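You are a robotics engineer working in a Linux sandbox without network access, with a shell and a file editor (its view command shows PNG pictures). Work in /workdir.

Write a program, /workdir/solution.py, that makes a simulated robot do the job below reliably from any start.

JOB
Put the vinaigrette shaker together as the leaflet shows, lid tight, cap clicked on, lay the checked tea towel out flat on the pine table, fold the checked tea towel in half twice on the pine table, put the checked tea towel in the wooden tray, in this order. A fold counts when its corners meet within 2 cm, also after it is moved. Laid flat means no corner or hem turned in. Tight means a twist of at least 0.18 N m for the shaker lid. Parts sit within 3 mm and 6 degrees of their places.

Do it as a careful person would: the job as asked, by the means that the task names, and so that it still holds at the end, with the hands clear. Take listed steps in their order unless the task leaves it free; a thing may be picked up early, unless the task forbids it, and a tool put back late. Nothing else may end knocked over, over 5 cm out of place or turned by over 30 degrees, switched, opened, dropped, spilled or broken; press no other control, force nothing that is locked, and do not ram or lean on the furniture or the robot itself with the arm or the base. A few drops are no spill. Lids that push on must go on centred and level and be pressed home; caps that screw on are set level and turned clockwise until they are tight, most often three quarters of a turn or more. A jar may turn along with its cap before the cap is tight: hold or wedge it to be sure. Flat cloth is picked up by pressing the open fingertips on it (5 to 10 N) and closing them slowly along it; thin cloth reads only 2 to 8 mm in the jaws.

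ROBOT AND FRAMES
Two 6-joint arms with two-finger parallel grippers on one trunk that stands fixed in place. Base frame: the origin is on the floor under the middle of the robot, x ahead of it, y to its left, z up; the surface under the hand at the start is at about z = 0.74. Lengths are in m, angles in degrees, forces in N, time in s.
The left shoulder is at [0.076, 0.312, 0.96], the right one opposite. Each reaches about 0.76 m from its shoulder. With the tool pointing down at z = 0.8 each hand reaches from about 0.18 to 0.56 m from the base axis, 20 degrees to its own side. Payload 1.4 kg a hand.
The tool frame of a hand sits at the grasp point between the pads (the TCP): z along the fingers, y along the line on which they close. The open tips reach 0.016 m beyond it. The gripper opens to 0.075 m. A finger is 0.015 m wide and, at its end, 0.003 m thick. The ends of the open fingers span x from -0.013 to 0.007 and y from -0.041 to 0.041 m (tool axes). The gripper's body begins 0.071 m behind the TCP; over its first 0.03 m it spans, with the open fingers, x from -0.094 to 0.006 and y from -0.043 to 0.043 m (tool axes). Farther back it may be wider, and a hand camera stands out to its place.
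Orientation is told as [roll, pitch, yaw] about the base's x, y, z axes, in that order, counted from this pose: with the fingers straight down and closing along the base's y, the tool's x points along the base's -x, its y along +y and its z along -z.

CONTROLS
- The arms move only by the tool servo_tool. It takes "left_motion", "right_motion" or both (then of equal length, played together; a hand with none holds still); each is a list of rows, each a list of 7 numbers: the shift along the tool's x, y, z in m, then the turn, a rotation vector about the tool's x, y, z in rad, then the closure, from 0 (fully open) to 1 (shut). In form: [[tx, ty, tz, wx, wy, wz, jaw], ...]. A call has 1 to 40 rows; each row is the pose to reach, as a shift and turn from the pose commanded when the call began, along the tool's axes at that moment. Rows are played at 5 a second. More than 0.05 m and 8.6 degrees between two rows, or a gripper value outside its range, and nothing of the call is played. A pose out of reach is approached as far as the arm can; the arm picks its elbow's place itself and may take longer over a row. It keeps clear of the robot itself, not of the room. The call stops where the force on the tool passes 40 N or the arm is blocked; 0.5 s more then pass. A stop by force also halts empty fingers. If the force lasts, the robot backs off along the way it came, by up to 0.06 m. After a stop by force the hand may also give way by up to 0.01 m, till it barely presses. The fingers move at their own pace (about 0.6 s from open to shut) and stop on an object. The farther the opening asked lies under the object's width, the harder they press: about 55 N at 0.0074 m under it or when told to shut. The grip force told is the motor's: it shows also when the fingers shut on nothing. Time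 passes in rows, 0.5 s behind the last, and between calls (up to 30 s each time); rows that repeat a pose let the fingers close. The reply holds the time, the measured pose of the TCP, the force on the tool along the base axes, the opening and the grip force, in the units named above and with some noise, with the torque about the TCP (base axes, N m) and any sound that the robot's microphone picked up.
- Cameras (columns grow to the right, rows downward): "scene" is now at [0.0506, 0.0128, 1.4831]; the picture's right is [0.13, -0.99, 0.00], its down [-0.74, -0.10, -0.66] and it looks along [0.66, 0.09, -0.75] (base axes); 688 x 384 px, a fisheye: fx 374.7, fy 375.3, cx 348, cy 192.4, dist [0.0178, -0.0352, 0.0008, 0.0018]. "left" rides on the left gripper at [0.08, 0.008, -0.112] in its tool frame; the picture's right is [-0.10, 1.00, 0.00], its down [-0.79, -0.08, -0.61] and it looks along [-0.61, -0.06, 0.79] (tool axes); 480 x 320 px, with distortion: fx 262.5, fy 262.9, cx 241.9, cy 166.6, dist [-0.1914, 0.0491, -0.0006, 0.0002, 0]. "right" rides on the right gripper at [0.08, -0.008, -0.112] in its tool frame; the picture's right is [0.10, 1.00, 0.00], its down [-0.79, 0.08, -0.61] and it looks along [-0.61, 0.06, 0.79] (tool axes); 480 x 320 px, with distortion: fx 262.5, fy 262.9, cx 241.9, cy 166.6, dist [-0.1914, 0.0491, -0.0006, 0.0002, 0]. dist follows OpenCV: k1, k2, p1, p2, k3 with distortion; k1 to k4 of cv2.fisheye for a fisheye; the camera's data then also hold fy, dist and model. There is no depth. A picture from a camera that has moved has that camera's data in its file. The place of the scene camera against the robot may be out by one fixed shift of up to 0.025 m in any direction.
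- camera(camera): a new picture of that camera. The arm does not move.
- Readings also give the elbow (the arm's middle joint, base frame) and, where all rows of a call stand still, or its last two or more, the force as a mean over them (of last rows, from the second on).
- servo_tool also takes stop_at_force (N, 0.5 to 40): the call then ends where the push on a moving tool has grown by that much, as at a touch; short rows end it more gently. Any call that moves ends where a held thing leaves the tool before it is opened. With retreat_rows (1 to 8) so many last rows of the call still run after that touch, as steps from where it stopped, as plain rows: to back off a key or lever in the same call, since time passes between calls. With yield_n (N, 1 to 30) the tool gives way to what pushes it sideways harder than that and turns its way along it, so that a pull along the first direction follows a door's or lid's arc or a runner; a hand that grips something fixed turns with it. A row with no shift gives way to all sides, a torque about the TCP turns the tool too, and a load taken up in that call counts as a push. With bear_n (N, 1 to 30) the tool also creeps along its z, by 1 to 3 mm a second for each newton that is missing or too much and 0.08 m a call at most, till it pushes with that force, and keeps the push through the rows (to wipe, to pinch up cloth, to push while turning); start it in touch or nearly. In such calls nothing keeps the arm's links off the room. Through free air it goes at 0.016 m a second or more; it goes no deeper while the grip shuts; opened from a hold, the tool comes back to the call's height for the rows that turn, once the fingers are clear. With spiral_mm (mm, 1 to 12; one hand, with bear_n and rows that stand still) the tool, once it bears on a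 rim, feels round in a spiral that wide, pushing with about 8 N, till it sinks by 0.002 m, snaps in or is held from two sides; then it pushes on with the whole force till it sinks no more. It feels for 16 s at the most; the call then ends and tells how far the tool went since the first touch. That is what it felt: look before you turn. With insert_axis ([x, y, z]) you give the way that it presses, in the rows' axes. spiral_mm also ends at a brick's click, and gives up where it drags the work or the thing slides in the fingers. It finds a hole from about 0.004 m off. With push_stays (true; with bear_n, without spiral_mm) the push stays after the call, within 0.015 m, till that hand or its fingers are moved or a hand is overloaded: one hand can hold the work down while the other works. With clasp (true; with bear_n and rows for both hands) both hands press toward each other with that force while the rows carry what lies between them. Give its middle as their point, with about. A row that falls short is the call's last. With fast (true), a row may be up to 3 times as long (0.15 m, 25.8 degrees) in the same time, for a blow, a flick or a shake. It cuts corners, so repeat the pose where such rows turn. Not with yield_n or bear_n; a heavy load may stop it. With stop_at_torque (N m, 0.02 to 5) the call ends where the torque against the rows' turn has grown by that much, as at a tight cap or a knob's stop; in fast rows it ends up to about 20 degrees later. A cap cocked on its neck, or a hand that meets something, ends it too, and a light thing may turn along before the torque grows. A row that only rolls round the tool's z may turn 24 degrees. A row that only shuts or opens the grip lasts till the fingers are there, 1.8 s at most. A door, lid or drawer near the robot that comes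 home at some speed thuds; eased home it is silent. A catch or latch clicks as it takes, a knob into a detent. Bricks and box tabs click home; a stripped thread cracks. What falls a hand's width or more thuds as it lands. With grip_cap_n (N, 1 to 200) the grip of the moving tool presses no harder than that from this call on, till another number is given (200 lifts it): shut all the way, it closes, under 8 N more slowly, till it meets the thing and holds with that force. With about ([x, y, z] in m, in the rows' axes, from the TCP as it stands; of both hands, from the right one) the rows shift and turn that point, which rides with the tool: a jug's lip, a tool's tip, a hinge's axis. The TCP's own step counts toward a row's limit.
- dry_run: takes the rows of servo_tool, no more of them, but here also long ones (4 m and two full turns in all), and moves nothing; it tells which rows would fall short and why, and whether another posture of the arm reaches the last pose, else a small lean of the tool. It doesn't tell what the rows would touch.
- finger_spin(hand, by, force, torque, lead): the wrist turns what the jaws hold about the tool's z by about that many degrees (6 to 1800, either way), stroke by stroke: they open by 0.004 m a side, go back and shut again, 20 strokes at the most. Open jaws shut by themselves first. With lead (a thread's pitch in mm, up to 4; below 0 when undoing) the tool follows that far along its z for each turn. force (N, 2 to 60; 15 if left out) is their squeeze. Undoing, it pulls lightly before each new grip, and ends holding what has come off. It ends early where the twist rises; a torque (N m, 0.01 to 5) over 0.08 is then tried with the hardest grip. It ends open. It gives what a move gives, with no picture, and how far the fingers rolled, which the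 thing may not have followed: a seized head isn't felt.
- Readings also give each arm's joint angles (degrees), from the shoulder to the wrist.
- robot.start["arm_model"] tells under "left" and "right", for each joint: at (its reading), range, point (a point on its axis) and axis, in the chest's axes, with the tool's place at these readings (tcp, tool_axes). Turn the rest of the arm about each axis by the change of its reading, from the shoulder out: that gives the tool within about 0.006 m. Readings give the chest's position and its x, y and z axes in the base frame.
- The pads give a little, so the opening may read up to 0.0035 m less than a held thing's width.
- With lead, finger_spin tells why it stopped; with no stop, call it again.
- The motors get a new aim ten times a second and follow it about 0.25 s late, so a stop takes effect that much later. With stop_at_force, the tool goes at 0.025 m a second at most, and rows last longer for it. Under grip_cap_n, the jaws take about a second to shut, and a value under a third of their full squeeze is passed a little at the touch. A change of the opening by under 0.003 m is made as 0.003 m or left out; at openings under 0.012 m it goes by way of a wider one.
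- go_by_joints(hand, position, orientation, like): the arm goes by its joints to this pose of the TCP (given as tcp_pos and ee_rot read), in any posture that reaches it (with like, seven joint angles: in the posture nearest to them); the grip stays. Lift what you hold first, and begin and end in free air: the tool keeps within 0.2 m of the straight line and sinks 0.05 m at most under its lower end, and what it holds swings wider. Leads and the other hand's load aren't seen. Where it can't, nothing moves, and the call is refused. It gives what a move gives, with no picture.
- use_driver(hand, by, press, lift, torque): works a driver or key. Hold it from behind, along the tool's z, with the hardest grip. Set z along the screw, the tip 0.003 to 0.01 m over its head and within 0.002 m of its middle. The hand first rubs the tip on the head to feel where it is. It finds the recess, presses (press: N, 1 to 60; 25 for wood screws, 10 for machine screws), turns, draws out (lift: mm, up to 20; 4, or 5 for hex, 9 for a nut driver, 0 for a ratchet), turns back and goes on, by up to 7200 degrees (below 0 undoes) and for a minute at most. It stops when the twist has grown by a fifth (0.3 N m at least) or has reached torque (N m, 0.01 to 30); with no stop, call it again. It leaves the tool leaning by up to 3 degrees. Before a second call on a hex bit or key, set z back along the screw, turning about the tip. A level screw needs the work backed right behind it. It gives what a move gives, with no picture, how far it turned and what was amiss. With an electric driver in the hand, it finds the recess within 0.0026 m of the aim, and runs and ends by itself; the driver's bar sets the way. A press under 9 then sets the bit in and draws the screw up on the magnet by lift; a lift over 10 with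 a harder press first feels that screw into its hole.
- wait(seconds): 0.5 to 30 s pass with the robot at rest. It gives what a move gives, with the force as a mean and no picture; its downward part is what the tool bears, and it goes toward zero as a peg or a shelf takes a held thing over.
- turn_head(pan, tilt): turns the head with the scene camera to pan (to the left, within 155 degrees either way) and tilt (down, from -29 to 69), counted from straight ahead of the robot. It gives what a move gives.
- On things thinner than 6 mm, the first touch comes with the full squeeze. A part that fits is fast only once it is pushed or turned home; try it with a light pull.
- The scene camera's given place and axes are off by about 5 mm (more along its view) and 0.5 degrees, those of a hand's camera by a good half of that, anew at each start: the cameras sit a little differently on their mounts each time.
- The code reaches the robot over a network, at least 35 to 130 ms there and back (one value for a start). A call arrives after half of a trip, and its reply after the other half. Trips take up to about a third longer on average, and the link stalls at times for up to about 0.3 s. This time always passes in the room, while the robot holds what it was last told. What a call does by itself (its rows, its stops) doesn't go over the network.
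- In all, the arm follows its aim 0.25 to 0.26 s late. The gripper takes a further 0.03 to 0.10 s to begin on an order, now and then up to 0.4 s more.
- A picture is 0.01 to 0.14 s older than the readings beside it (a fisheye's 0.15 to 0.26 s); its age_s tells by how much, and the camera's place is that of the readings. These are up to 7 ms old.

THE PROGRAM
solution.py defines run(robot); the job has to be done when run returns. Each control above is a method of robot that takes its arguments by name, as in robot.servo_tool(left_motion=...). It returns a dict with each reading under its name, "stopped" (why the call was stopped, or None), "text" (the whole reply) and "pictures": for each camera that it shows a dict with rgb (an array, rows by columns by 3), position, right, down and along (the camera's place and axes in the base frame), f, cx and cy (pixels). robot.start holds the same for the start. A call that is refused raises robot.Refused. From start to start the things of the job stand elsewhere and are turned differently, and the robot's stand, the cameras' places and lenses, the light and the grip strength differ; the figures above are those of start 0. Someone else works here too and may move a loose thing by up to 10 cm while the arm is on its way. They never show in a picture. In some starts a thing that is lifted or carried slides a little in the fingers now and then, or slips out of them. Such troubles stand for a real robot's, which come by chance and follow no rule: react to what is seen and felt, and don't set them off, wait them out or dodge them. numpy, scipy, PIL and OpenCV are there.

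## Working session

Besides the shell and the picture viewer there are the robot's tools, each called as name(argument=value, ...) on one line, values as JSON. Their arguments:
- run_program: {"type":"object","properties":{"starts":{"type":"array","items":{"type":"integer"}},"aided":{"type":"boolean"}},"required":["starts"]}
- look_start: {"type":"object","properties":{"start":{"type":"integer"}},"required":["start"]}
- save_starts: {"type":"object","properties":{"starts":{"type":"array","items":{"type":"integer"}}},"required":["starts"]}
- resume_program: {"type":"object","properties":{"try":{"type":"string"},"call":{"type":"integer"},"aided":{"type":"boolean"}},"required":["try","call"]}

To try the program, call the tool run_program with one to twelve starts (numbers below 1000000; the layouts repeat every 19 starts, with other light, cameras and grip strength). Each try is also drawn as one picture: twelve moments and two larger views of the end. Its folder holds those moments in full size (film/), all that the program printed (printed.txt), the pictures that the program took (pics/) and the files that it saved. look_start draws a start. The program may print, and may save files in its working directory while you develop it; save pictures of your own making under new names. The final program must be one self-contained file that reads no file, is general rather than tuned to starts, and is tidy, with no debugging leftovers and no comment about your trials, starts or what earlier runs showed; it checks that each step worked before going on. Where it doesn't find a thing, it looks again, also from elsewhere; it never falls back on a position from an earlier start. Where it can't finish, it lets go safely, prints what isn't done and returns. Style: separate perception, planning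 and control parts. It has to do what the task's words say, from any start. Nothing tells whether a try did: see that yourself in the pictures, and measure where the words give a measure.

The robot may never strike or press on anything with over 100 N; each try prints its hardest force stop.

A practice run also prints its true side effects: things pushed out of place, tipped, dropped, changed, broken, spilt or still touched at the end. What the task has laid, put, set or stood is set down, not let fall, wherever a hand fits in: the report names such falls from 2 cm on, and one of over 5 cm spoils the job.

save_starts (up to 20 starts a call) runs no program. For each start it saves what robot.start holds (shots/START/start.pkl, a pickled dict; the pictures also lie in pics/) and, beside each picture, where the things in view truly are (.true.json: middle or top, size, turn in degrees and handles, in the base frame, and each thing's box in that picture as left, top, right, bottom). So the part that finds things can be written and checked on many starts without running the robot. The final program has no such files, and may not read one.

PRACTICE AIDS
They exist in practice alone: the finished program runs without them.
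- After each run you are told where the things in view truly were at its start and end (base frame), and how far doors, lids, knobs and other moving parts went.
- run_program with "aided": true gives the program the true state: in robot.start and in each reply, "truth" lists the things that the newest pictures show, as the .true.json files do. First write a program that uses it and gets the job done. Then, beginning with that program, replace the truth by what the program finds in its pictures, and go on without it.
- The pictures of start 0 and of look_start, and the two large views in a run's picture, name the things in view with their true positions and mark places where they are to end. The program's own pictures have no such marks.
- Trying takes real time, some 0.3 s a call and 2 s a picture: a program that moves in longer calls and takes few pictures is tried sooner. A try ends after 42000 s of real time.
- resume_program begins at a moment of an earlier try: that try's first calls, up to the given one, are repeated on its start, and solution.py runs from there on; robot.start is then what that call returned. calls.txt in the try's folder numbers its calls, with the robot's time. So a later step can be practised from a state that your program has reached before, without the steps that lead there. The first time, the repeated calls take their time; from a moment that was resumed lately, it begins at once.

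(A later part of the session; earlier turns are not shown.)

```bash
cd /workdir; cat > dev/tr.sh <<'E'
#!/bin/bash
# compact trace
python3 - "$@" <<'P'
import sys,re
out=[]
for l in open(f'/workdir/runs/{sys.argv[1]}/trace.txt'):
    l=re.sub(r'\s+',' ',l.strip()).replace('[ ','[').replace(' ]',']').replace('array','')
    m=re.match(r'\[\d+\] settle \[\((.*)\)\]',l)
    if m:
        if out and out[-1].startswith('  s:'): out[-1]+=' '+m[1]
        else: out.append('  s: '+m[1])
    else: out.append(l)
a=int(sys.argv[2]) if len(sys.argv)>2 else 0; b=int(sys.argv[3]) if len(sys.argv)>3 else 10**6; n=0
for l in out:
    m=re.match(r'\[(\d+)\]',l); n=int(m[1]) if m else n
    if a<=n<=b: print(l[:260])
P
E
chmod +x dev/tr.sh; dev/tr.sh 017_start22
```

```text
  s: 4.3 3.4 2.4 0.8
[35] at [-0.273 -0.265 -0.24]
[38] ('shaker', [0.386, 0.07, 0.843], 2, 28.0) F [0.09 -0.31 -1.91] o 0.0554
  s: 2.4 2.5 0.6
[45] down [-0.558 -0.095 -0.557] [-0.13 -0.46 0.54]
[46] pressed [-1.282 0.998 -3.489] [-0.5 -0.42 6.48] [0.25 0.1 -0.011]
[50] ('shaker', [0.379, 0.111, 0.8], 0, 33.0) F [-0.29 -0.04 -1.5] o 0.0749
  s: 3.9 1.1
[55] at [-1.79 1.342 -1.024]
[58] ('insert', [0.379, 0.316, 0.796], 1, -96.0) F [-0.12 -0.12 -1.6] o 0.0474
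  s: 1.5 1.2
[64] down [0.18 1.238 6.623] [1.16 -1.13 8.66]
[65] pressed [-0.382 1.479 1.318] [0.79 -0.8 9.56] [0.225 -0.111 -0.17]
[66] ('shaker', [0.379, 0.11, 0.8], 0, 33.0) ('insert', [0.376, 0.11, 0.865], 7, -129.0) F [0.79 -0.8 9.56] o 0.0474
[70] ('shaker', [0.379, 0.111, 0.8], 0, 33.0) ('insert', [0.38, 0.111, 0.859], 0, -128.0) F [0. -0.2 -1.38] o 0.0694
  s: 1.6 0.8
[75] at [0.137 0.469 0.105]
[78] ('er lid', [0.294, 0.273, 0.806], 0, 91.0) F [-0.05 -0.48 -1.72] o 0.0573
[78] checkpoint lid
  s: 1.7 2.2 1.4 0.4
[86] down [-0.366 -0.044 11.552] [0.19 -0.54 11.61]
[87] pressed [-0.383 0.568 10.38] [-0.84 0.18 16.31] [0.003 -0.122 -0.284]
[88] ('shaker', [0.379, 0.111, 0.8], 0, 32.0) ('insert', [0.38, 0.111, 0.859], 0, -128.0) ('er lid', [0.376, 0.106, 0.885], 1, 172.0) F [-0.84 0.18 16.31] o 0.0573
[88] checkpoint seated
[90] turn 70 [7.645 3.622 0.145] [1.049 -1.757 0.783] [-1.16 1.74 7.79] [-0.09 -0.13 0.06]
[91] turn 35 [0.8 5.103 -12.719] [1.922 0.478 0.304] [-2.13 1.78 2.18] [-0.06 0.01 0.03]
[92] turn 0 [0.51 3.081 -13.564] [1.424 0.646 0.52] [-2.5 1.4 1.42] [-0.04 -0.04 0.05]
[93] turn -35 [-2.661 1.252 -13.033] [0.749 1.264 0.339] [2.68 -2.42 2.29] [0. 0.04 0.05]
[94] turn -70 [-8.885 5.801 -13.249] [1.503 2.41 0.926] [2.46 -1.29 3.19] [0.05 0.01 0.03]
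[95] turn -105 [-10.423 11.742 -13.018] [2.839 2.88 1.191] [1.92 -1.16 2.45] [0.09 -0.02 0.04]
[96] ('shaker', [0.362, 0.126, 0.802], 6, -118.0) ('er lid', [0.369, 0.127, 0.87], 6, -35.0) F [1.92 -1.16 2.45] o 0.0573
[100] ('shaker', [0.356, 0.125, 0.8], 0, -119.0) ('er lid', [0.356, 0.125, 0.868], 0, -35.0) F [0.21 0.03 -1.65] o 0.0749
  s: 0.5
[105] turn 70 [0.133 0.805 -2.888] [0.636 0.646 0.054] [-1.89 0.39 17.73] [-0.07 -0.31 0.]
[106] turn 35 [-0.032 1.068 -3.49] [0.296 0.795 0.441] [-1.13 0.87 17.8] [-0.27 -0.22 0.09]
[107] turn 0 [-0.41 1.503 -4.27] [0.238 1.032 0.432] [-0.87 1.11 17.93] [-0.25 -0.08 0.06]
[108] turn -35 [-1.212 1.751 -3.759] [-0.224 0.518 0.466] [2.96 -0.85 17.73] [-0.06 0.23 0.05]
[109] turn -70 [-1.253 1.309 -4.608] [-0.3 0.456 0.621] [2.4 -1.44 17.8] [0.05 0.16 0.07]
[110] turn -105 [-2.459 1.647 -5.113] [-0.361 0.508 0.53] [2.24 -0.88 18.05] [0.09 0.24 0.07]
[111] ('shaker', [0.355, 0.126, 0.8], 0, -124.0) ('er lid', [0.355, 0.126, 0.866], 1, 115.0) F [2.24 -0.88 18.05] o 0.0579
[115] ('shaker', [0.355, 0.125, 0.8], 0, -125.0) ('er lid', [0.355, 0.125, 0.866], 0, 115.0) F [0.08 -0.01 -1.41] o 0.0749
  s: 1.9
[120] turn 70 [-0.854 0.931 -3.245] [0.643 0.636 0.054] [-2.33 -0.65 19.17] [-0.11 -0.26 0.06]
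[121] turn 35 [-0.61 1.689 -3.418] [0.501 0.797 0.437] [-1.79 0.67 18.95] [-0.33 -0.18 0.07]
[122] turn 0 [-0.859 2.919 -4.138] [0.826 1.013 0.427] [-0.39 1.72 18.31] [-0.3 -0.05 0.05]
[123] turn -35 [-1.152 3.269 -3.729] [0.439 0.248 0.36] [2.32 -1.02 16.25] [-0.1 0.18 0.05]
[124] turn -70 [-0.509 3.021 -4.221] [0.211 -0.056 0.405] [2.61 -1.43 17.14] [-0.07 0.27 0.06]
[125] turn -105 [-0.736 3.147 -4.85] [0.051 -0.069 0.398] [2.82 -1.19 16.76] [-0.11 0.21 0.04]
[126] ('shaker', [0.355, 0.126, 0.8], 0, -129.0) ('er lid', [0.354, 0.126, 0.864], 0, -95.0) F [2.82 -1.19 16.76] o 0.0579
[130] ('shaker', [0.355, 0.126, 0.8], 0, -129.0) ('er lid', [0.355, 0.126, 0.864], 0, -95.0) F [0.09 -0.13 -1.62] o 0.0749
[130] checkpoint tight
[133] > stops so far: 1, the hardest at 67 N | stopped in row 3 (left hand): the force on the tool passed its limit at 67 N (the readings are from after the stop); the commanded pose is now the measured one
  s: 67.0
[134] > stops so far: 1, the hardest at 67 N | stopped in row 5 (left hand): the held thing left the tool; the commanded pose is now the measured one
  s: 55.0
[135] > stops so far: 1, the hardest at 67 N | stopped in row 4 (left hand): the held thing left the tool; the commanded pose is now the measured one
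  s: 58.8
[136] > stops so far: 1, the hardest at 67 N
  s: 52.3
[137] > stops so far: 2, the hardest at 67 N | stopped in row 7 (left hand): the force on the tool passed its limit at 44 N (the readings are from after the stop); the commanded pose is now the measured one
  s: 61.2
[138] > stops so far: 2, the hardest at 67 N
[138] at [37.891 -8.628 40.998]
[139] > stops so far: 2, the hardest at 67 N
[140] > stops so far: 3, the hardest at 67 N | stopped in row 3 (left hand): the force on the tool passed its limit at 43 N (the readings are from after the stop); the commanded pose is now the measured one
[141] ('ut cap', [0.229, 0.106, 0.748], 0, -102.0) F [-1.5 1.5 9.9] o 0.0515
[142] > stops so far: 3, the hardest at 67 N
[144] > stops so far: 3, the hardest at 67 N
  s: 6.3
[145] > stops so far: 3, the hardest at 67 N
  s: 6.2
[146] > stops so far: 3, the hardest at 67 N
  s: 1.8
[147] > stops so far: 3, the hardest at 67 N
  s: 0.5
[149] > stops so far: 3, the hardest at 67 N
[149] down [0.405 -0.435 -0.241] [-0.13 -0.33 0.15]
[150] > stops so far: 3, the hardest at 67 N
[150] pressed [-3.51 3.502 -19.817] [-0.51 -0.09 0.25] [1.559 1.704 -0.259]
[151] ('er lid', [0.42, 0.043, 0.909], 36, -180.0) ('ut cap', [0.229, 0.106, 0.748], 0, -102.0) F [-0.51 -0.09 0.25] o 0.0515
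[152] > stops so far: 3, the hardest at 67 N
[152] cap [-7.985 7.484 -36.109] [-0.62 0.26 0.22]
[153] > stops so far: 3, the hardest at 67 N
[153] cap [-11.1 10.396 -49.793] [-0.54 0.35 0.01]
[154] > stops so far: 3, the hardest at 67 N
[154] cap [-17.074 15.586 -64.946] [-0.6 0.08 0.16]
[155] > stops so far: 3, the hardest at 67 N
[156] > stops so far: 3, the hardest at 67 N
[157] > stops so far: 3, the hardest at 67 N
[158] ('shaker', [0.377, 0.08, 0.847], 42, -125.0) ('insert', [0.408, 0.054, 0.89], 42, 74.0) ('er lid', [0.409, 0.053, 0.894], 42, -178.0) ('ut cap', [0.229, 0.106, 0.748], 0, -102.0) F [-0.02 -0.16 -2.56] o 0.0515
[159] > stops so far: 3, the hardest at 67 N
```

```bash
cd /workdir/dev; sed -i "s/if l.split(':')\[0\] not in KNOWN\]/if l.split(':')[0] not in KNOWN and not l.startswith('stops so far')]/" dbg.py; cat > x4.py <<'E'
def body(robot):
    rig,board=restore(robot,BLOB); L=rig.left
    rig.look(L); g=vec(-0.0,-0.002,0)
    def T(n): return vec(TRUTH[n]['centre'])+g
    def rep(*ns):
        rig.look(L); trace(*[(n[-6:],TRUTH[n]['centre'],TRUTH[n]['tilt'],TRUTH[n]['yaw']) for n in ns],'o',L.opening,level=1)
    B,S,D,C='vinaigrette shaker','strainer insert','shaker lid','spout cap'
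    def up(h): rig.straight({L:L.target.raised(h)},pace=0.015)
    out=L.outward(T(D))
    for stroke in range(2):
        p=T(D)+UP*0.001; F=(20,28)[stroke]
        rig.follow({L:[Pose(p+UP*0.03,tool_axes(out+k)) for k in range(-100,106,15)]}); P=Pose(p,tool_axes(out+105)); rig.straight({L:P},pace=0.01); rig.settle({L:P}); rig.grip([L],0,hold=6,grip_cap_n=55)
        rig.follow({L:[P]},push=-UP*F,least=4)
        for a in range(105,-105,-30):
            rig.follow({L:[Pose(p,tool_axes(out+a-k)) for k in range(5,31,5)]},push=-UP*F)
            trace('turn',a-30,(L.pose.p-p)*1000,rotvec_of(L.pose.R@L.target.R.T),L.force,L.torque); rep(B,D)
        rig.follow({L:[L.pose]},least=4,free=False); rig.grip([L],0.075,rows=2); up(0.03); rep(B,D)
    checkpoint('tight',rig,board); trace(TRUTH[D],TRUTH[B])
E
python build.py x4.py 017_start22 tight
```

```text
resume 017_start22 call 130
```

resume_program(try="017_start22", call=130, aided=true)

```text
start 22: the program ran to its end; ended at 332 s after 46 calls; force stops 0; side effects: none; picture: runs/018_start22/film.png
truly, at the start (base frame, m): vinaigrette shaker middle [0.383, 0.075, 0.8], turned 28.0 degrees; strainer insert middle [0.372, 0.317, 0.754], turned -95.0 degrees; shaker lid middle [0.294, 0.274, 0.766], turned 91.0 degrees; spout cap middle [0.286, 0.131, 0.748], turned -99.0 degrees; checked tea towel middle [0.397, -0.12, 0.766], its own corners [[0.423, -0.182, 0.741], [0.279, -0.088, 0.741], [0.319, -0.183, 0.746], [0.595, -0.111, 0.741]], 15% lying open; pine table top [0.535, -0.1, 0.74], turned -90.0 degrees; linen tray top [0.35, -0.468, 0.745], turned -90.0 degrees; prep board middle [0.355, 0.25, 0.743], turned -90.0 degrees; wooden tray middle [0.35, -0.468, 0.755], turned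 -90.0 degrees
truly, at the end (base frame, m): vinaigrette shaker middle [0.322, 0.106, 0.8], turned -54.0 degrees; shaker lid middle [0.322, 0.106, 0.862], turned -153.0 degrees; spout cap middle [0.286, 0.131, 0.748], turned -99.0 degrees; checked tea towel middle [0.397, -0.12, 0.766], its own corners [[0.423, -0.182, 0.741], [0.279, -0.088, 0.741], [0.319, -0.183, 0.746], [0.595, -0.111, 0.741]], 15% lying open; pine table top [0.535, -0.1, 0.74], turned -90.0 degrees; linen tray top [0.35, -0.468, 0.745], turned -90.0 degrees; prep board middle [0.355, 0.25, 0.743], turned -90.0 degrees; wooden tray middle [0.35, -0.468, 0.755], turned -90.0 degrees
real 112 calls 176
```

```bash
cd /workdir; dev/tr.sh 018_start22; tail -1 runs/018_start22/trace.txt; ls runs/018_start22
```

```text
  s: 1.8 1.2
[137] turn 75 [0.416 -0.42 -1.851] [0.547 0.703 0.044] [-2.51 0.11 19.45] [-0.11 -0.35 0.07]
[138] ('shaker', [0.357, 0.126, 0.8], 1, -131.0) ('er lid', [0.357, 0.125, 0.864], 1, -124.0) o 0.057
[139] turn 45 [0.891 0.122 -1.998] [0.316 0.703 0.327] [-1.4 0.38 19.16] [-0.35 -0.18 0.01]
[140] ('shaker', [0.357, 0.126, 0.8], 1, -132.0) ('er lid', [0.358, 0.125, 0.864], 1, -154.0) o 0.057
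[141] turn 15 [1.092 0.762 -2.225] [0.115 0.763 0.613] [-0.89 0.49 18.4] [-0.42 -0.13 0.07]
[142] ('shaker', [0.357, 0.126, 0.8], 1, -133.0) ('er lid', [0.358, 0.125, 0.863], 1, 176.0) o 0.057
[143] turn -15 [-0.817 1.484 -1.634] [-0.313 -0.11 0.529] [2.19 -0.8 17.93] [-0.26 0.25 0.06]
[144] ('shaker', [0.356, 0.126, 0.8], 1, -134.0) ('er lid', [0.355, 0.126, 0.863], 1, 146.0) o 0.057
[145] turn -45 [-0.589 -2.556 -2.155] [-0.957 -0.082 0.796] [2.19 -2.26 18.12] [-0.12 0.28 0.09]
[146] ('shaker', [0.356, 0.122, 0.8], 1, -148.0) ('er lid', [0.355, 0.122, 0.863], 1, 116.0) o 0.057
[147] turn -75 [-5.64 -5.486 -2.313] [-1.86 0.831 0.78] [0.74 -3.26 18.91] [0.05 0.26 0.13]
[148] ('shaker', [0.349, 0.116, 0.8], 1, -178.0) ('er lid', [0.349, 0.118, 0.863], 1, 86.0) o 0.057
[149] turn -105 [-12.002 -1.481 -2.755] [-0.947 2.242 0.557] [-1.11 -2.44 19.99] [0.02 -0.07 0.1]
[150] ('shaker', [0.341, 0.121, 0.8], 1, 152.0) ('er lid', [0.341, 0.122, 0.863], 1, 56.0) o 0.057
[154] ('shaker', [0.34, 0.121, 0.8], 0, 152.0) ('er lid', [0.34, 0.121, 0.862], 0, 56.0) o 0.0749
  s: 0.9
[159] turn 75 [2.371 3.129 -6.682] [1.558 0.341 1.5] [-0.72 -0.07 25.07] [-0.15 -0.15 0.19]
[160] ('shaker', [0.347, 0.123, 0.8], 0, 126.0) ('er lid', [0.347, 0.123, 0.862], 0, 28.0) o 0.0576
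[161] turn 45 [9.773 2.723 -4.578] [1.026 -1.017 1.973] [1.16 1.12 25.16] [-0.31 0.07 0.19]
[162] ('shaker', [0.354, 0.123, 0.8], 0, 97.0) ('er lid', [0.354, 0.123, 0.862], 0, -1.0) o 0.0576
[163] turn 15 [14.295 -4.04 -4.519] [-0.258 -2.129 1.676] [1.02 -0.08 24.34] [-0.3 0.08 0.21]
[164] ('shaker', [0.358, 0.115, 0.8], 0, 67.0) ('er lid', [0.357, 0.115, 0.862], 0, -31.0) o 0.0576
[165] turn -15 [8.165 -9.933 -4.492] [-2.453 -2.375 0.955] [2.94 -3.38 23.41] [0.01 0.25 0.08]
[166] ('shaker', [0.353, 0.107, 0.8], 1, 37.0) ('er lid', [0.352, 0.108, 0.863], 1, -62.0) o 0.0576
[167] turn -45 [1.477 -14.97 -5.021] [-3.991 -0.546 0.869] [1.57 -3.22 24.61] [0.04 0.29 0.11]
[168] ('shaker', [0.344, 0.101, 0.8], 1, 6.0) ('er lid', [0.344, 0.101, 0.863], 1, -92.0) o 0.0576
[169] turn -75 [-8.069 -14.742 -5.198] [-4.309 1.764 0.68] [-0.52 -4.23 25.59] [0.07 0.25 0.17]
[170] ('shaker', [0.333, 0.1, 0.8], 1, -24.0) ('er lid', [0.333, 0.101, 0.863], 1, -123.0) o 0.0576
[171] turn -105 [-17.966 -9.223 -6.699] [-3.242 4.023 0.316] [-1.95 -4.17 26.52] [0.16 0.17 0.13]
[172] ('shaker', [0.323, 0.106, 0.8], 1, -54.0) ('er lid', [0.323, 0.107, 0.863], 1, -153.0) o 0.0576
[176] ('shaker', [0.322, 0.106, 0.8], 0, -54.0) ('er lid', [0.322, 0.106, 0.862], 0, -153.0) o 0.0746
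[176] checkpoint tight
[176] {'name': 'shaker lid', 'centre': [0.322, 0.106, 0.862], 'size': [0.059, 0.059, 0.038], 'yaw': -153.0, 'tilt': 0, 'foot_top_z': [0.843, 0.881]} {'name': 'vinaigrette shaker', 'centre': [0.322, 0.106, 0.8], 'size': [0.056, 0.056, 0.12], 'yaw': -54.0, 'tilt
[176] {'name': 'shaker lid', 'centre': [0.322, 0.106, 0.862], 'size': [0.059, 0.059, 0.038], 'yaw': -153.0, 'tilt': 0, 'foot_top_z': [0.843, 0.881]} {'name': 'vinaigrette shaker', 'centre': [0.322, 0.106, 0.8], 'size': [0.056, 0.056, 0.12], 'yaw': -54.0, 'tilt': 0, 'foot_top_z': [0.74, 0.86]}
calls.txt
film
film.png
log.pkl
pics
printed.txt
solution.py
trace.txt
```

```bash
cd /workdir/dev; cat > x5.py <<'E'
def body(robot):
    rig,board=restore(robot,BLOB); L=rig.left; R=rig.right
    park(rig,L)
    P=Pose(vec(0.42,-0.08,1.0),tool_axes(0,20,30))
    rig.follow({R:[P]},gap=0.056)
    rig.follow({L:[Pose(vec(0.36,0.16,1.02),tool_axes(-80,35))]},gap=0.075)
    for yaw in (-10,-55,35,80,125):
        rig.follow({R:[Pose(P.p,tool_axes(yaw,20,30))]}); rig.look(L); keep('R',R.pose)
    rig.look()
E
python build.py x5.py 014_start22 cal
```

```text
resume 014_start22 call 27
```

resume_program(try="014_start22", call=27)

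```text
start 22: the program ran to its end; ended at 83 s after 14 calls; force stops 0; side effects: none; picture: runs/019_start22/film.png
truly, at the start (base frame, m): vinaigrette shaker middle [0.383, 0.075, 0.8], turned 28.0 degrees; strainer insert middle [0.372, 0.317, 0.754], turned -95.0 degrees; shaker lid middle [0.294, 0.274, 0.766], turned 91.0 degrees; spout cap middle [0.286, 0.131, 0.748], turned -99.0 degrees; checked tea towel middle [0.397, -0.12, 0.766], its own corners [[0.423, -0.182, 0.741], [0.279, -0.088, 0.741], [0.319, -0.183, 0.746], [0.595, -0.111, 0.741]], 15% lying open; pine table top [0.535, -0.1, 0.74], turned -90.0 degrees; linen tray top [0.35, -0.468, 0.745], turned -90.0 degrees; prep board middle [0.355, 0.25, 0.743], turned -90.0 degrees; wooden tray middle [0.35, -0.468, 0.755], turned -90.0 degrees
truly, at the end (base frame, m): vinaigrette shaker middle [0.383, 0.075, 0.8], turned 28.0 degrees; strainer insert middle [0.372, 0.317, 0.754], turned -95.0 degrees; shaker lid middle [0.294, 0.274, 0.766], turned 91.0 degrees; spout cap middle [0.286, 0.131, 0.748], turned -99.0 degrees; checked tea towel middle [0.397, -0.12, 0.766], its own corners [[0.423, -0.182, 0.741], [0.279, -0.088, 0.741], [0.319, -0.183, 0.746], [0.595, -0.111, 0.741]], 15% lying open; pine table top [0.535, -0.1, 0.74], turned -90.0 degrees; linen tray top [0.35, -0.468, 0.745], turned -90.0 degrees; prep board middle [0.355, 0.25, 0.743], turned -90.0 degrees; shaker leaflet middle [0.734, -0.072, 0.873], turned -84.0 degrees
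real 19 calls 41
```

```bash
cd /workdir/dev; cat > c5.py <<'E'
from env import *
L=load_log('019_start22'); ims=[]
for v,(c,n,(P,)) in zip(L['views'],L['data']):
    n=P.to_local(v.pose.p); print(n)
    side=abs(n[1])>abs(n[0]); r=0.0005
    a=np.arange(-0.14,0.14,r); z=np.arange(-0.26,0.03,r); A,Z=np.meshgrid(a,z)
    G=np.stack([A,0*A+np.sign(n[1])*0.033,Z],-1) if side else np.stack([0*A,A,Z],-1)
    uv=v.project(P.to_base(G)).astype(np.float32); im=cv2.remap((255*(v.rgb/255)**0.55).astype(np.uint8),uv[...,0],uv[...,1],cv2.INTER_CUBIC)
    for x in np.arange(-0.12,0.13,0.04):
        for y in np.arange(-0.24,0.01,0.04): cv2.drawMarker(im,(int((x+0.14)/r),int((y+0.26)/r)),(255,0,0) if abs(x)+abs(y)>1e-6 else (0,255,0),0,6)
    ims.append(im)
show([ims[i] for i in (0,2,3)],3)
E
python c5.py
```

```text
[ 0.132  0.362 -0.023]
[ 0.347  0.163 -0.024]
[-0.161  0.349 -0.023]
[-0.361  0.131 -0.022]
[-0.346 -0.162 -0.021]
```

View /workdir/view/a.png

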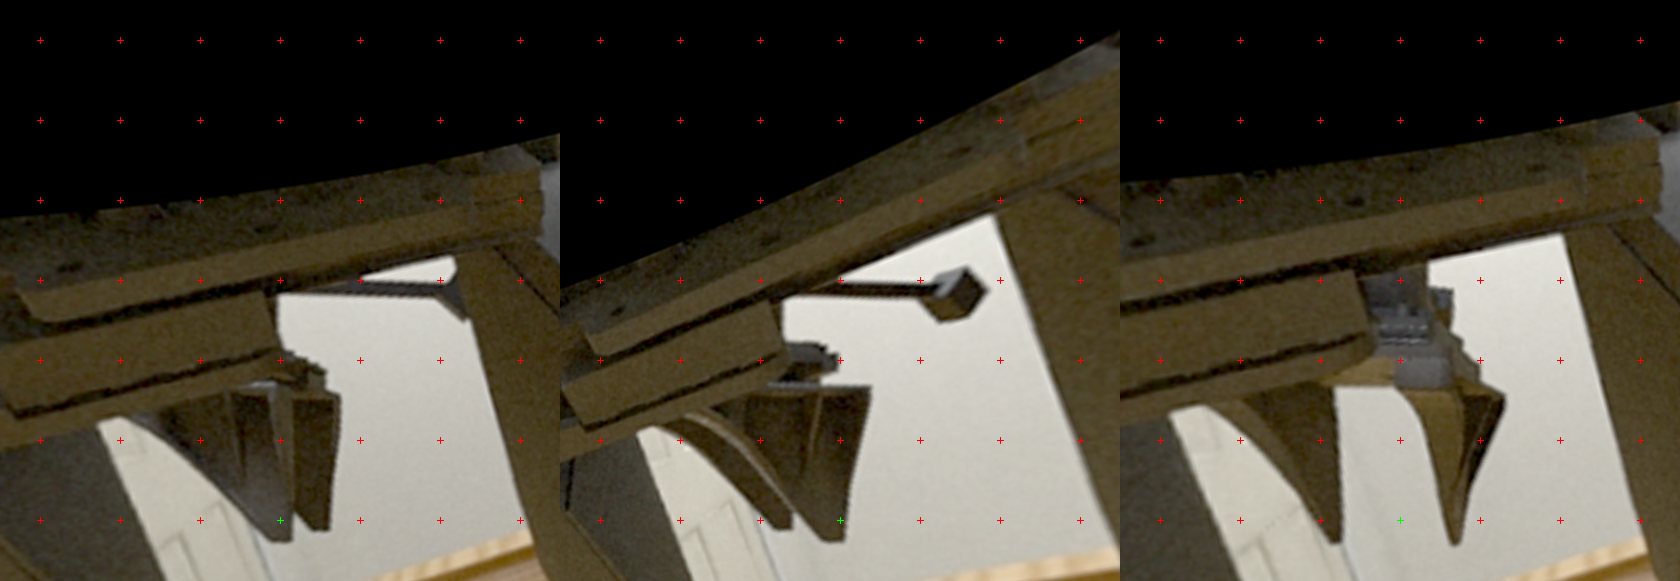

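```bash
cd /workdir/dev
cat > c6.py <<'E'
from env import *
ims=[]
for s,i in ((19,0),(25,0),(26,-1),(22,7),(27,0),(28,-1)):
    v=load_log(f'014_start{s}')['views'][i]; c=Colours(v)
    w=(c.blue>0.7)&(c.blue<1.3)&(c.brightness>0.6); k=np.median(c.green[w]/c.blue[w]); print(s,k,np.median(c.blue[w]))
    red=cv2.GaussianBlur(k*c.blue-c.green,(0,0),1.0)
    g=lambda a,lo,hi: np.repeat((np.clip((a-lo)/(hi-lo),0,1)*255).astype(np.uint8)[...,None],3,2)
    sl=(slice(30,300),slice(100,580)) if i==0 else (slice(270,0,-1),slice(None,None,-1))
    ims+=[v.rgb[sl],g(-red,-0.12,0.12)[sl]]
show(ims,4)
E
python c6.py
```

```text
19 0.31087875 0.743063
25 0.3035375 0.743989
26 0.32765353 0.7630031
22 0.36115634 0.71296525
27 0.34609222 0.71212745
28 0.33419618 0.7279625
```

View /workdir/view/a.png

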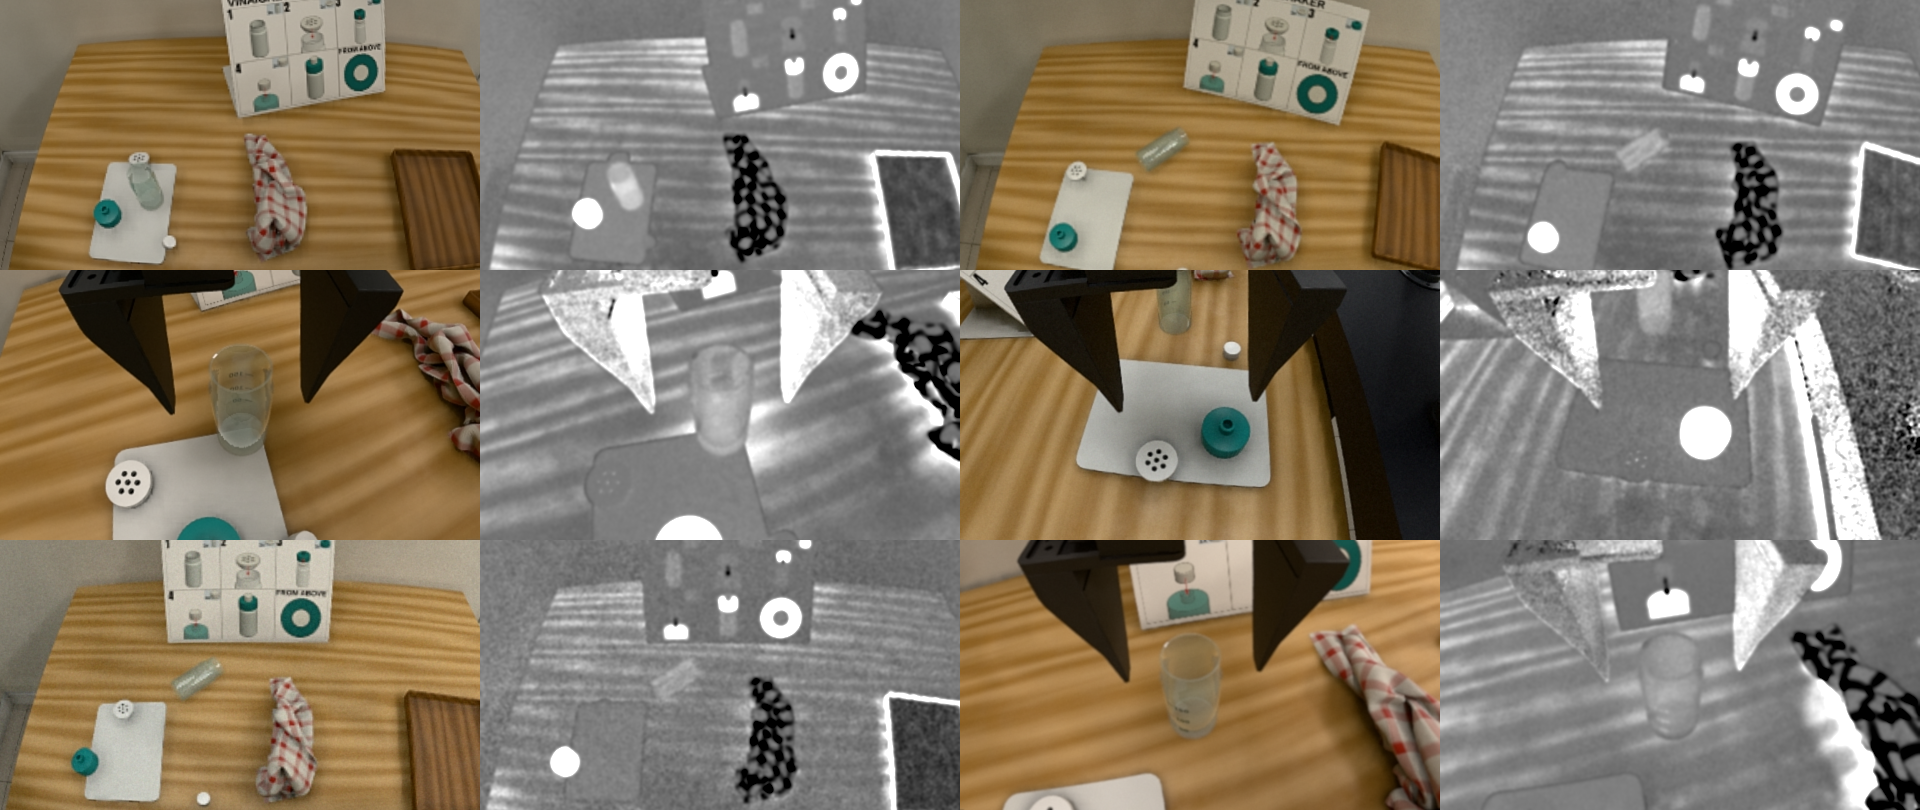

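```bash
cd /workdir/dev; ls; wc -l src/*.py; cat src/10_geometry.py
```

```text
base0.py
base1.py
base2.py
build.py
c1.py
c2.py
c3.py
c4.py
c5.py
c6.py
cam.py
dbg.py
ed.py
env.py
err.pkl
err_005_start17.pkl
err_005_start3.pkl
kin.py
mont.py
ortho.py
src
t1.py
t2.py
t3.py
t4.py
t5.py
t6.py
t7.py
t8.py
t9.py
tr.sh
x1.py
x2.py
x3.py
x4.py
x5.py
  197 src/10_geometry.py
  230 src/20_view.py
   95 src/22_calibration.py
  229 src/40_control.py
   67 src/50_job.py
  818 total
"""Assembles the vinaigrette shaker, then lays out, folds and puts away the tea towel.

The file has five parts: geometry, perception (pictures to things), planning (things to
poses), control (poses to calls on the robot) and the job itself. Lengths are in metres,
angles in degrees, and poses are true ones: the readings are corrected by a calibration
that the robot makes at the start.
"""
import itertools
import math
from dataclasses import dataclass, replace

import cv2
import numpy as np
from scipy import ndimage
from scipy.spatial.transform import Rotation

TABLE = 0.74
UP = np.array([0.0, 0.0, 1.0])


class Trouble(Exception):
    """A step of the job did not work out."""


# ======================================================================================
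# Geometry
# ======================================================================================

def vec(*parts):
    return np.hstack(parts).astype(float)


def norm(v):
    return np.linalg.norm(v, axis=-1)


def unit(v):
    return v / np.maximum(norm(v), 1e-12)[..., None]


def heading(angle):
    """The level unit vector at this angle from the base's x."""
    return vec(math.cos(math.radians(angle)), math.sin(math.radians(angle)), 0)


def bearing(v):
    return math.degrees(math.atan2(v[1], v[0]))


def wrap(angle, period=360):
    return (angle + period / 2) % period - period / 2


def angle_between(a, b):
    return math.degrees(math.acos(np.clip(unit(a) @ unit(b), -1, 1)))


def at_height(point, z):
    return vec(point[0], point[1], z)


def rotation(rotvec):
    """The matrix of a rotation vector given in degrees."""
    return cv2.Rodrigues(np.radians(np.asarray(rotvec, float)))[0]


def rotvec_of(matrix):
    return Rotation.from_matrix(matrix).as_rotvec(degrees=True)


def rotation_between(a, b):
    return rotation(unit(np.cross(a, b)) * angle_between(a, b))


def cross2(a, b):
    return a[..., 0] * b[..., 1] - a[..., 1] * b[..., 0]


FINGERS_DOWN = np.diag([-1.0, 1.0, -1.0])


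def tool_axes(yaw, lean=0.0, toward=None):
    """Fingers down, turned by yaw, then their tips leant toward a bearing (yaw if none)."""
    side = np.cross(heading(yaw if toward is None else toward), UP)
    return rotation(side * lean) @ rotation(UP * yaw) @ FINGERS_DOWN


@dataclass
class Pose:
    p: np.ndarray
    R: np.ndarray

    def shifted(self, shift):
        return Pose(self.p + shift, self.R)

    def raised(self, height):
        return self.shifted(UP * height)

    def backed(self, distance):
        return self.shifted(-self.R[:, 2] * distance)

    def turned(self, turn, about):
        return Pose(about + turn @ (self.p - about), turn @ self.R)

    def toward(self, other, share):
        return Pose(self.p + (other.p - self.p) * share,
                    self.R @ rotation(rotvec_of(self.R.T @ other.R) * share))

    def to_base(self, points):
        return self.p + points @ self.R.T

    def to_local(self, points):
        return (points - self.p) @ self.R

    def then(self, local):
        return Pose(self.to_base(local.p), self.R @ local.R)

    def inverse(self):
        return Pose(-self.p @ self.R, self.R.T)


class Chain:
    """The kinematics of one arm, with its joints' stiffness and friction."""

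    LOW = np.array([-148.0, -88, 35, -88, -88, -118])
    HIGH = np.array([148.0, 118, 175, 88, 88, 118])
    AXES = np.array([[0.0, 0, 1], [0, 1, 0], [0, 1, 0], [0, 1, 0], [0, 0, 1], [1, 0, 0]])
    LINKS = np.array([[0.02, 0, 0], [0, 0, 0.264], [0.245, 0, 0.06], [0.074, 0, 0], [0, 0, 0],
                      [0.1663, 0, -0.044]])
    ZERO = np.array([0.0, 0, 90, 0, 0, 0])
    FLANGE = np.array([[0.0, 0, 1], [0, 1, 0], [-1, 0, 0]])
    STIFFNESS = np.radians([80.0, 75, 80, 14, 10, 10])

    def __init__(self, side):
        self.base = vec(0.06, 0.3 * side, 0.96)

    def frames(self, q):
        """The tool's pose, and a point on each joint's axis with that axis."""
        p, R, points, axes = self.base, np.eye(3), [], []
        for axis, angle, link in zip(self.AXES, q - self.ZERO, self.LINKS):
            points.append(p)
            axes.append(R @ axis)
            R = R @ rotation(axis * angle)
            p = p + R @ link
        return Pose(p, R @ self.FLANGE), np.array(points), np.array(axes)

    def forward(self, q):
        return self.frames(q)[0]

    def inverse(self, pose):
        """The joint angles for a pose, or None where it is too far away."""
        wrist = pose.p - pose.R @ vec(0.044, 0, 0.1663) - self.base
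        pan = bearing(wrist)
        local = rotation(-UP * pan) @ pose.R
        yaw = math.asin(min(max(local[1, 2], -1), 1))
        pitch = math.atan2(-local[2, 2], local[0, 2])
        hand = rotation((0, math.degrees(pitch), 0)) @ rotation(UP * math.degrees(yaw))
        rest = hand.T @ local @ self.FLANGE.T
        out = math.hypot(wrist[0], wrist[1]) - 0.02 - 0.074 * math.cos(pitch)
        up = wrist[2] + 0.074 * math.sin(pitch)
        upper, fore = 0.264, math.hypot(0.245, 0.06)
        cosine = (out * out + up * up - upper * upper - fore * fore) / (2 * upper * fore)
        if abs(cosine) > 1:
            return None
        bend = math.acos(cosine)
        shoulder = math.atan2(out, up) - math.atan2(fore * math.sin(bend), upper + fore * cosine)
        elbow = bend + math.atan2(0.06, 0.245)
        return np.degrees([math.radians(pan), shoulder, elbow, pitch - shoulder - elbow + math.pi / 2,
                           yaw, math.atan2(rest[2, 1], rest[1, 1])])

    def true_pose(self, q, errors):
        """Where the tool is at a reading, given six joint offsets and the base's shift (mm)."""
        return self.forward(q + errors[:6] + self._sag(q)).shifted(errors[6:9] / 1000)

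    def reading_for(self, pose, errors):
        q = self.inverse(pose.shifted(-errors[6:9] / 1000))
        return None if q is None else q - errors[:6] - self._sag(q - errors[:6])

    @staticmethod
    def _sag(q):
        """The wrist droops as the hand is held out."""
        return vec(0, 0, 0, 0.65 * math.sin(math.radians(q[1] + q[2] + q[3])), 0, 0)

    def margin(self, q):
        return -99.0 if q is None else min((q - self.LOW).min(), (self.HIGH - q).min())

    def deflection(self, q, force):
        """How far the joints' aims have to lead for the tool to push with this force."""
        pose, points, axes = self.frames(q)
        return np.cross(axes, pose.p - points) @ force / self.STIFFNESS

    def play(self, q):
        """How far each joint trails its aim by friction. The shoulder's grows with its load."""
        pose, points, axes = self.frames(q)
        lever = np.cross(points[[2, 3, 5]] - points[1], -UP) @ axes[1]
        load = abs(lever @ (10.8, 7.1, 13.0))
        return vec(0.42, 0.33 + 0.11 * load, 0.88, 0.85, 0.7, 0.8)
```

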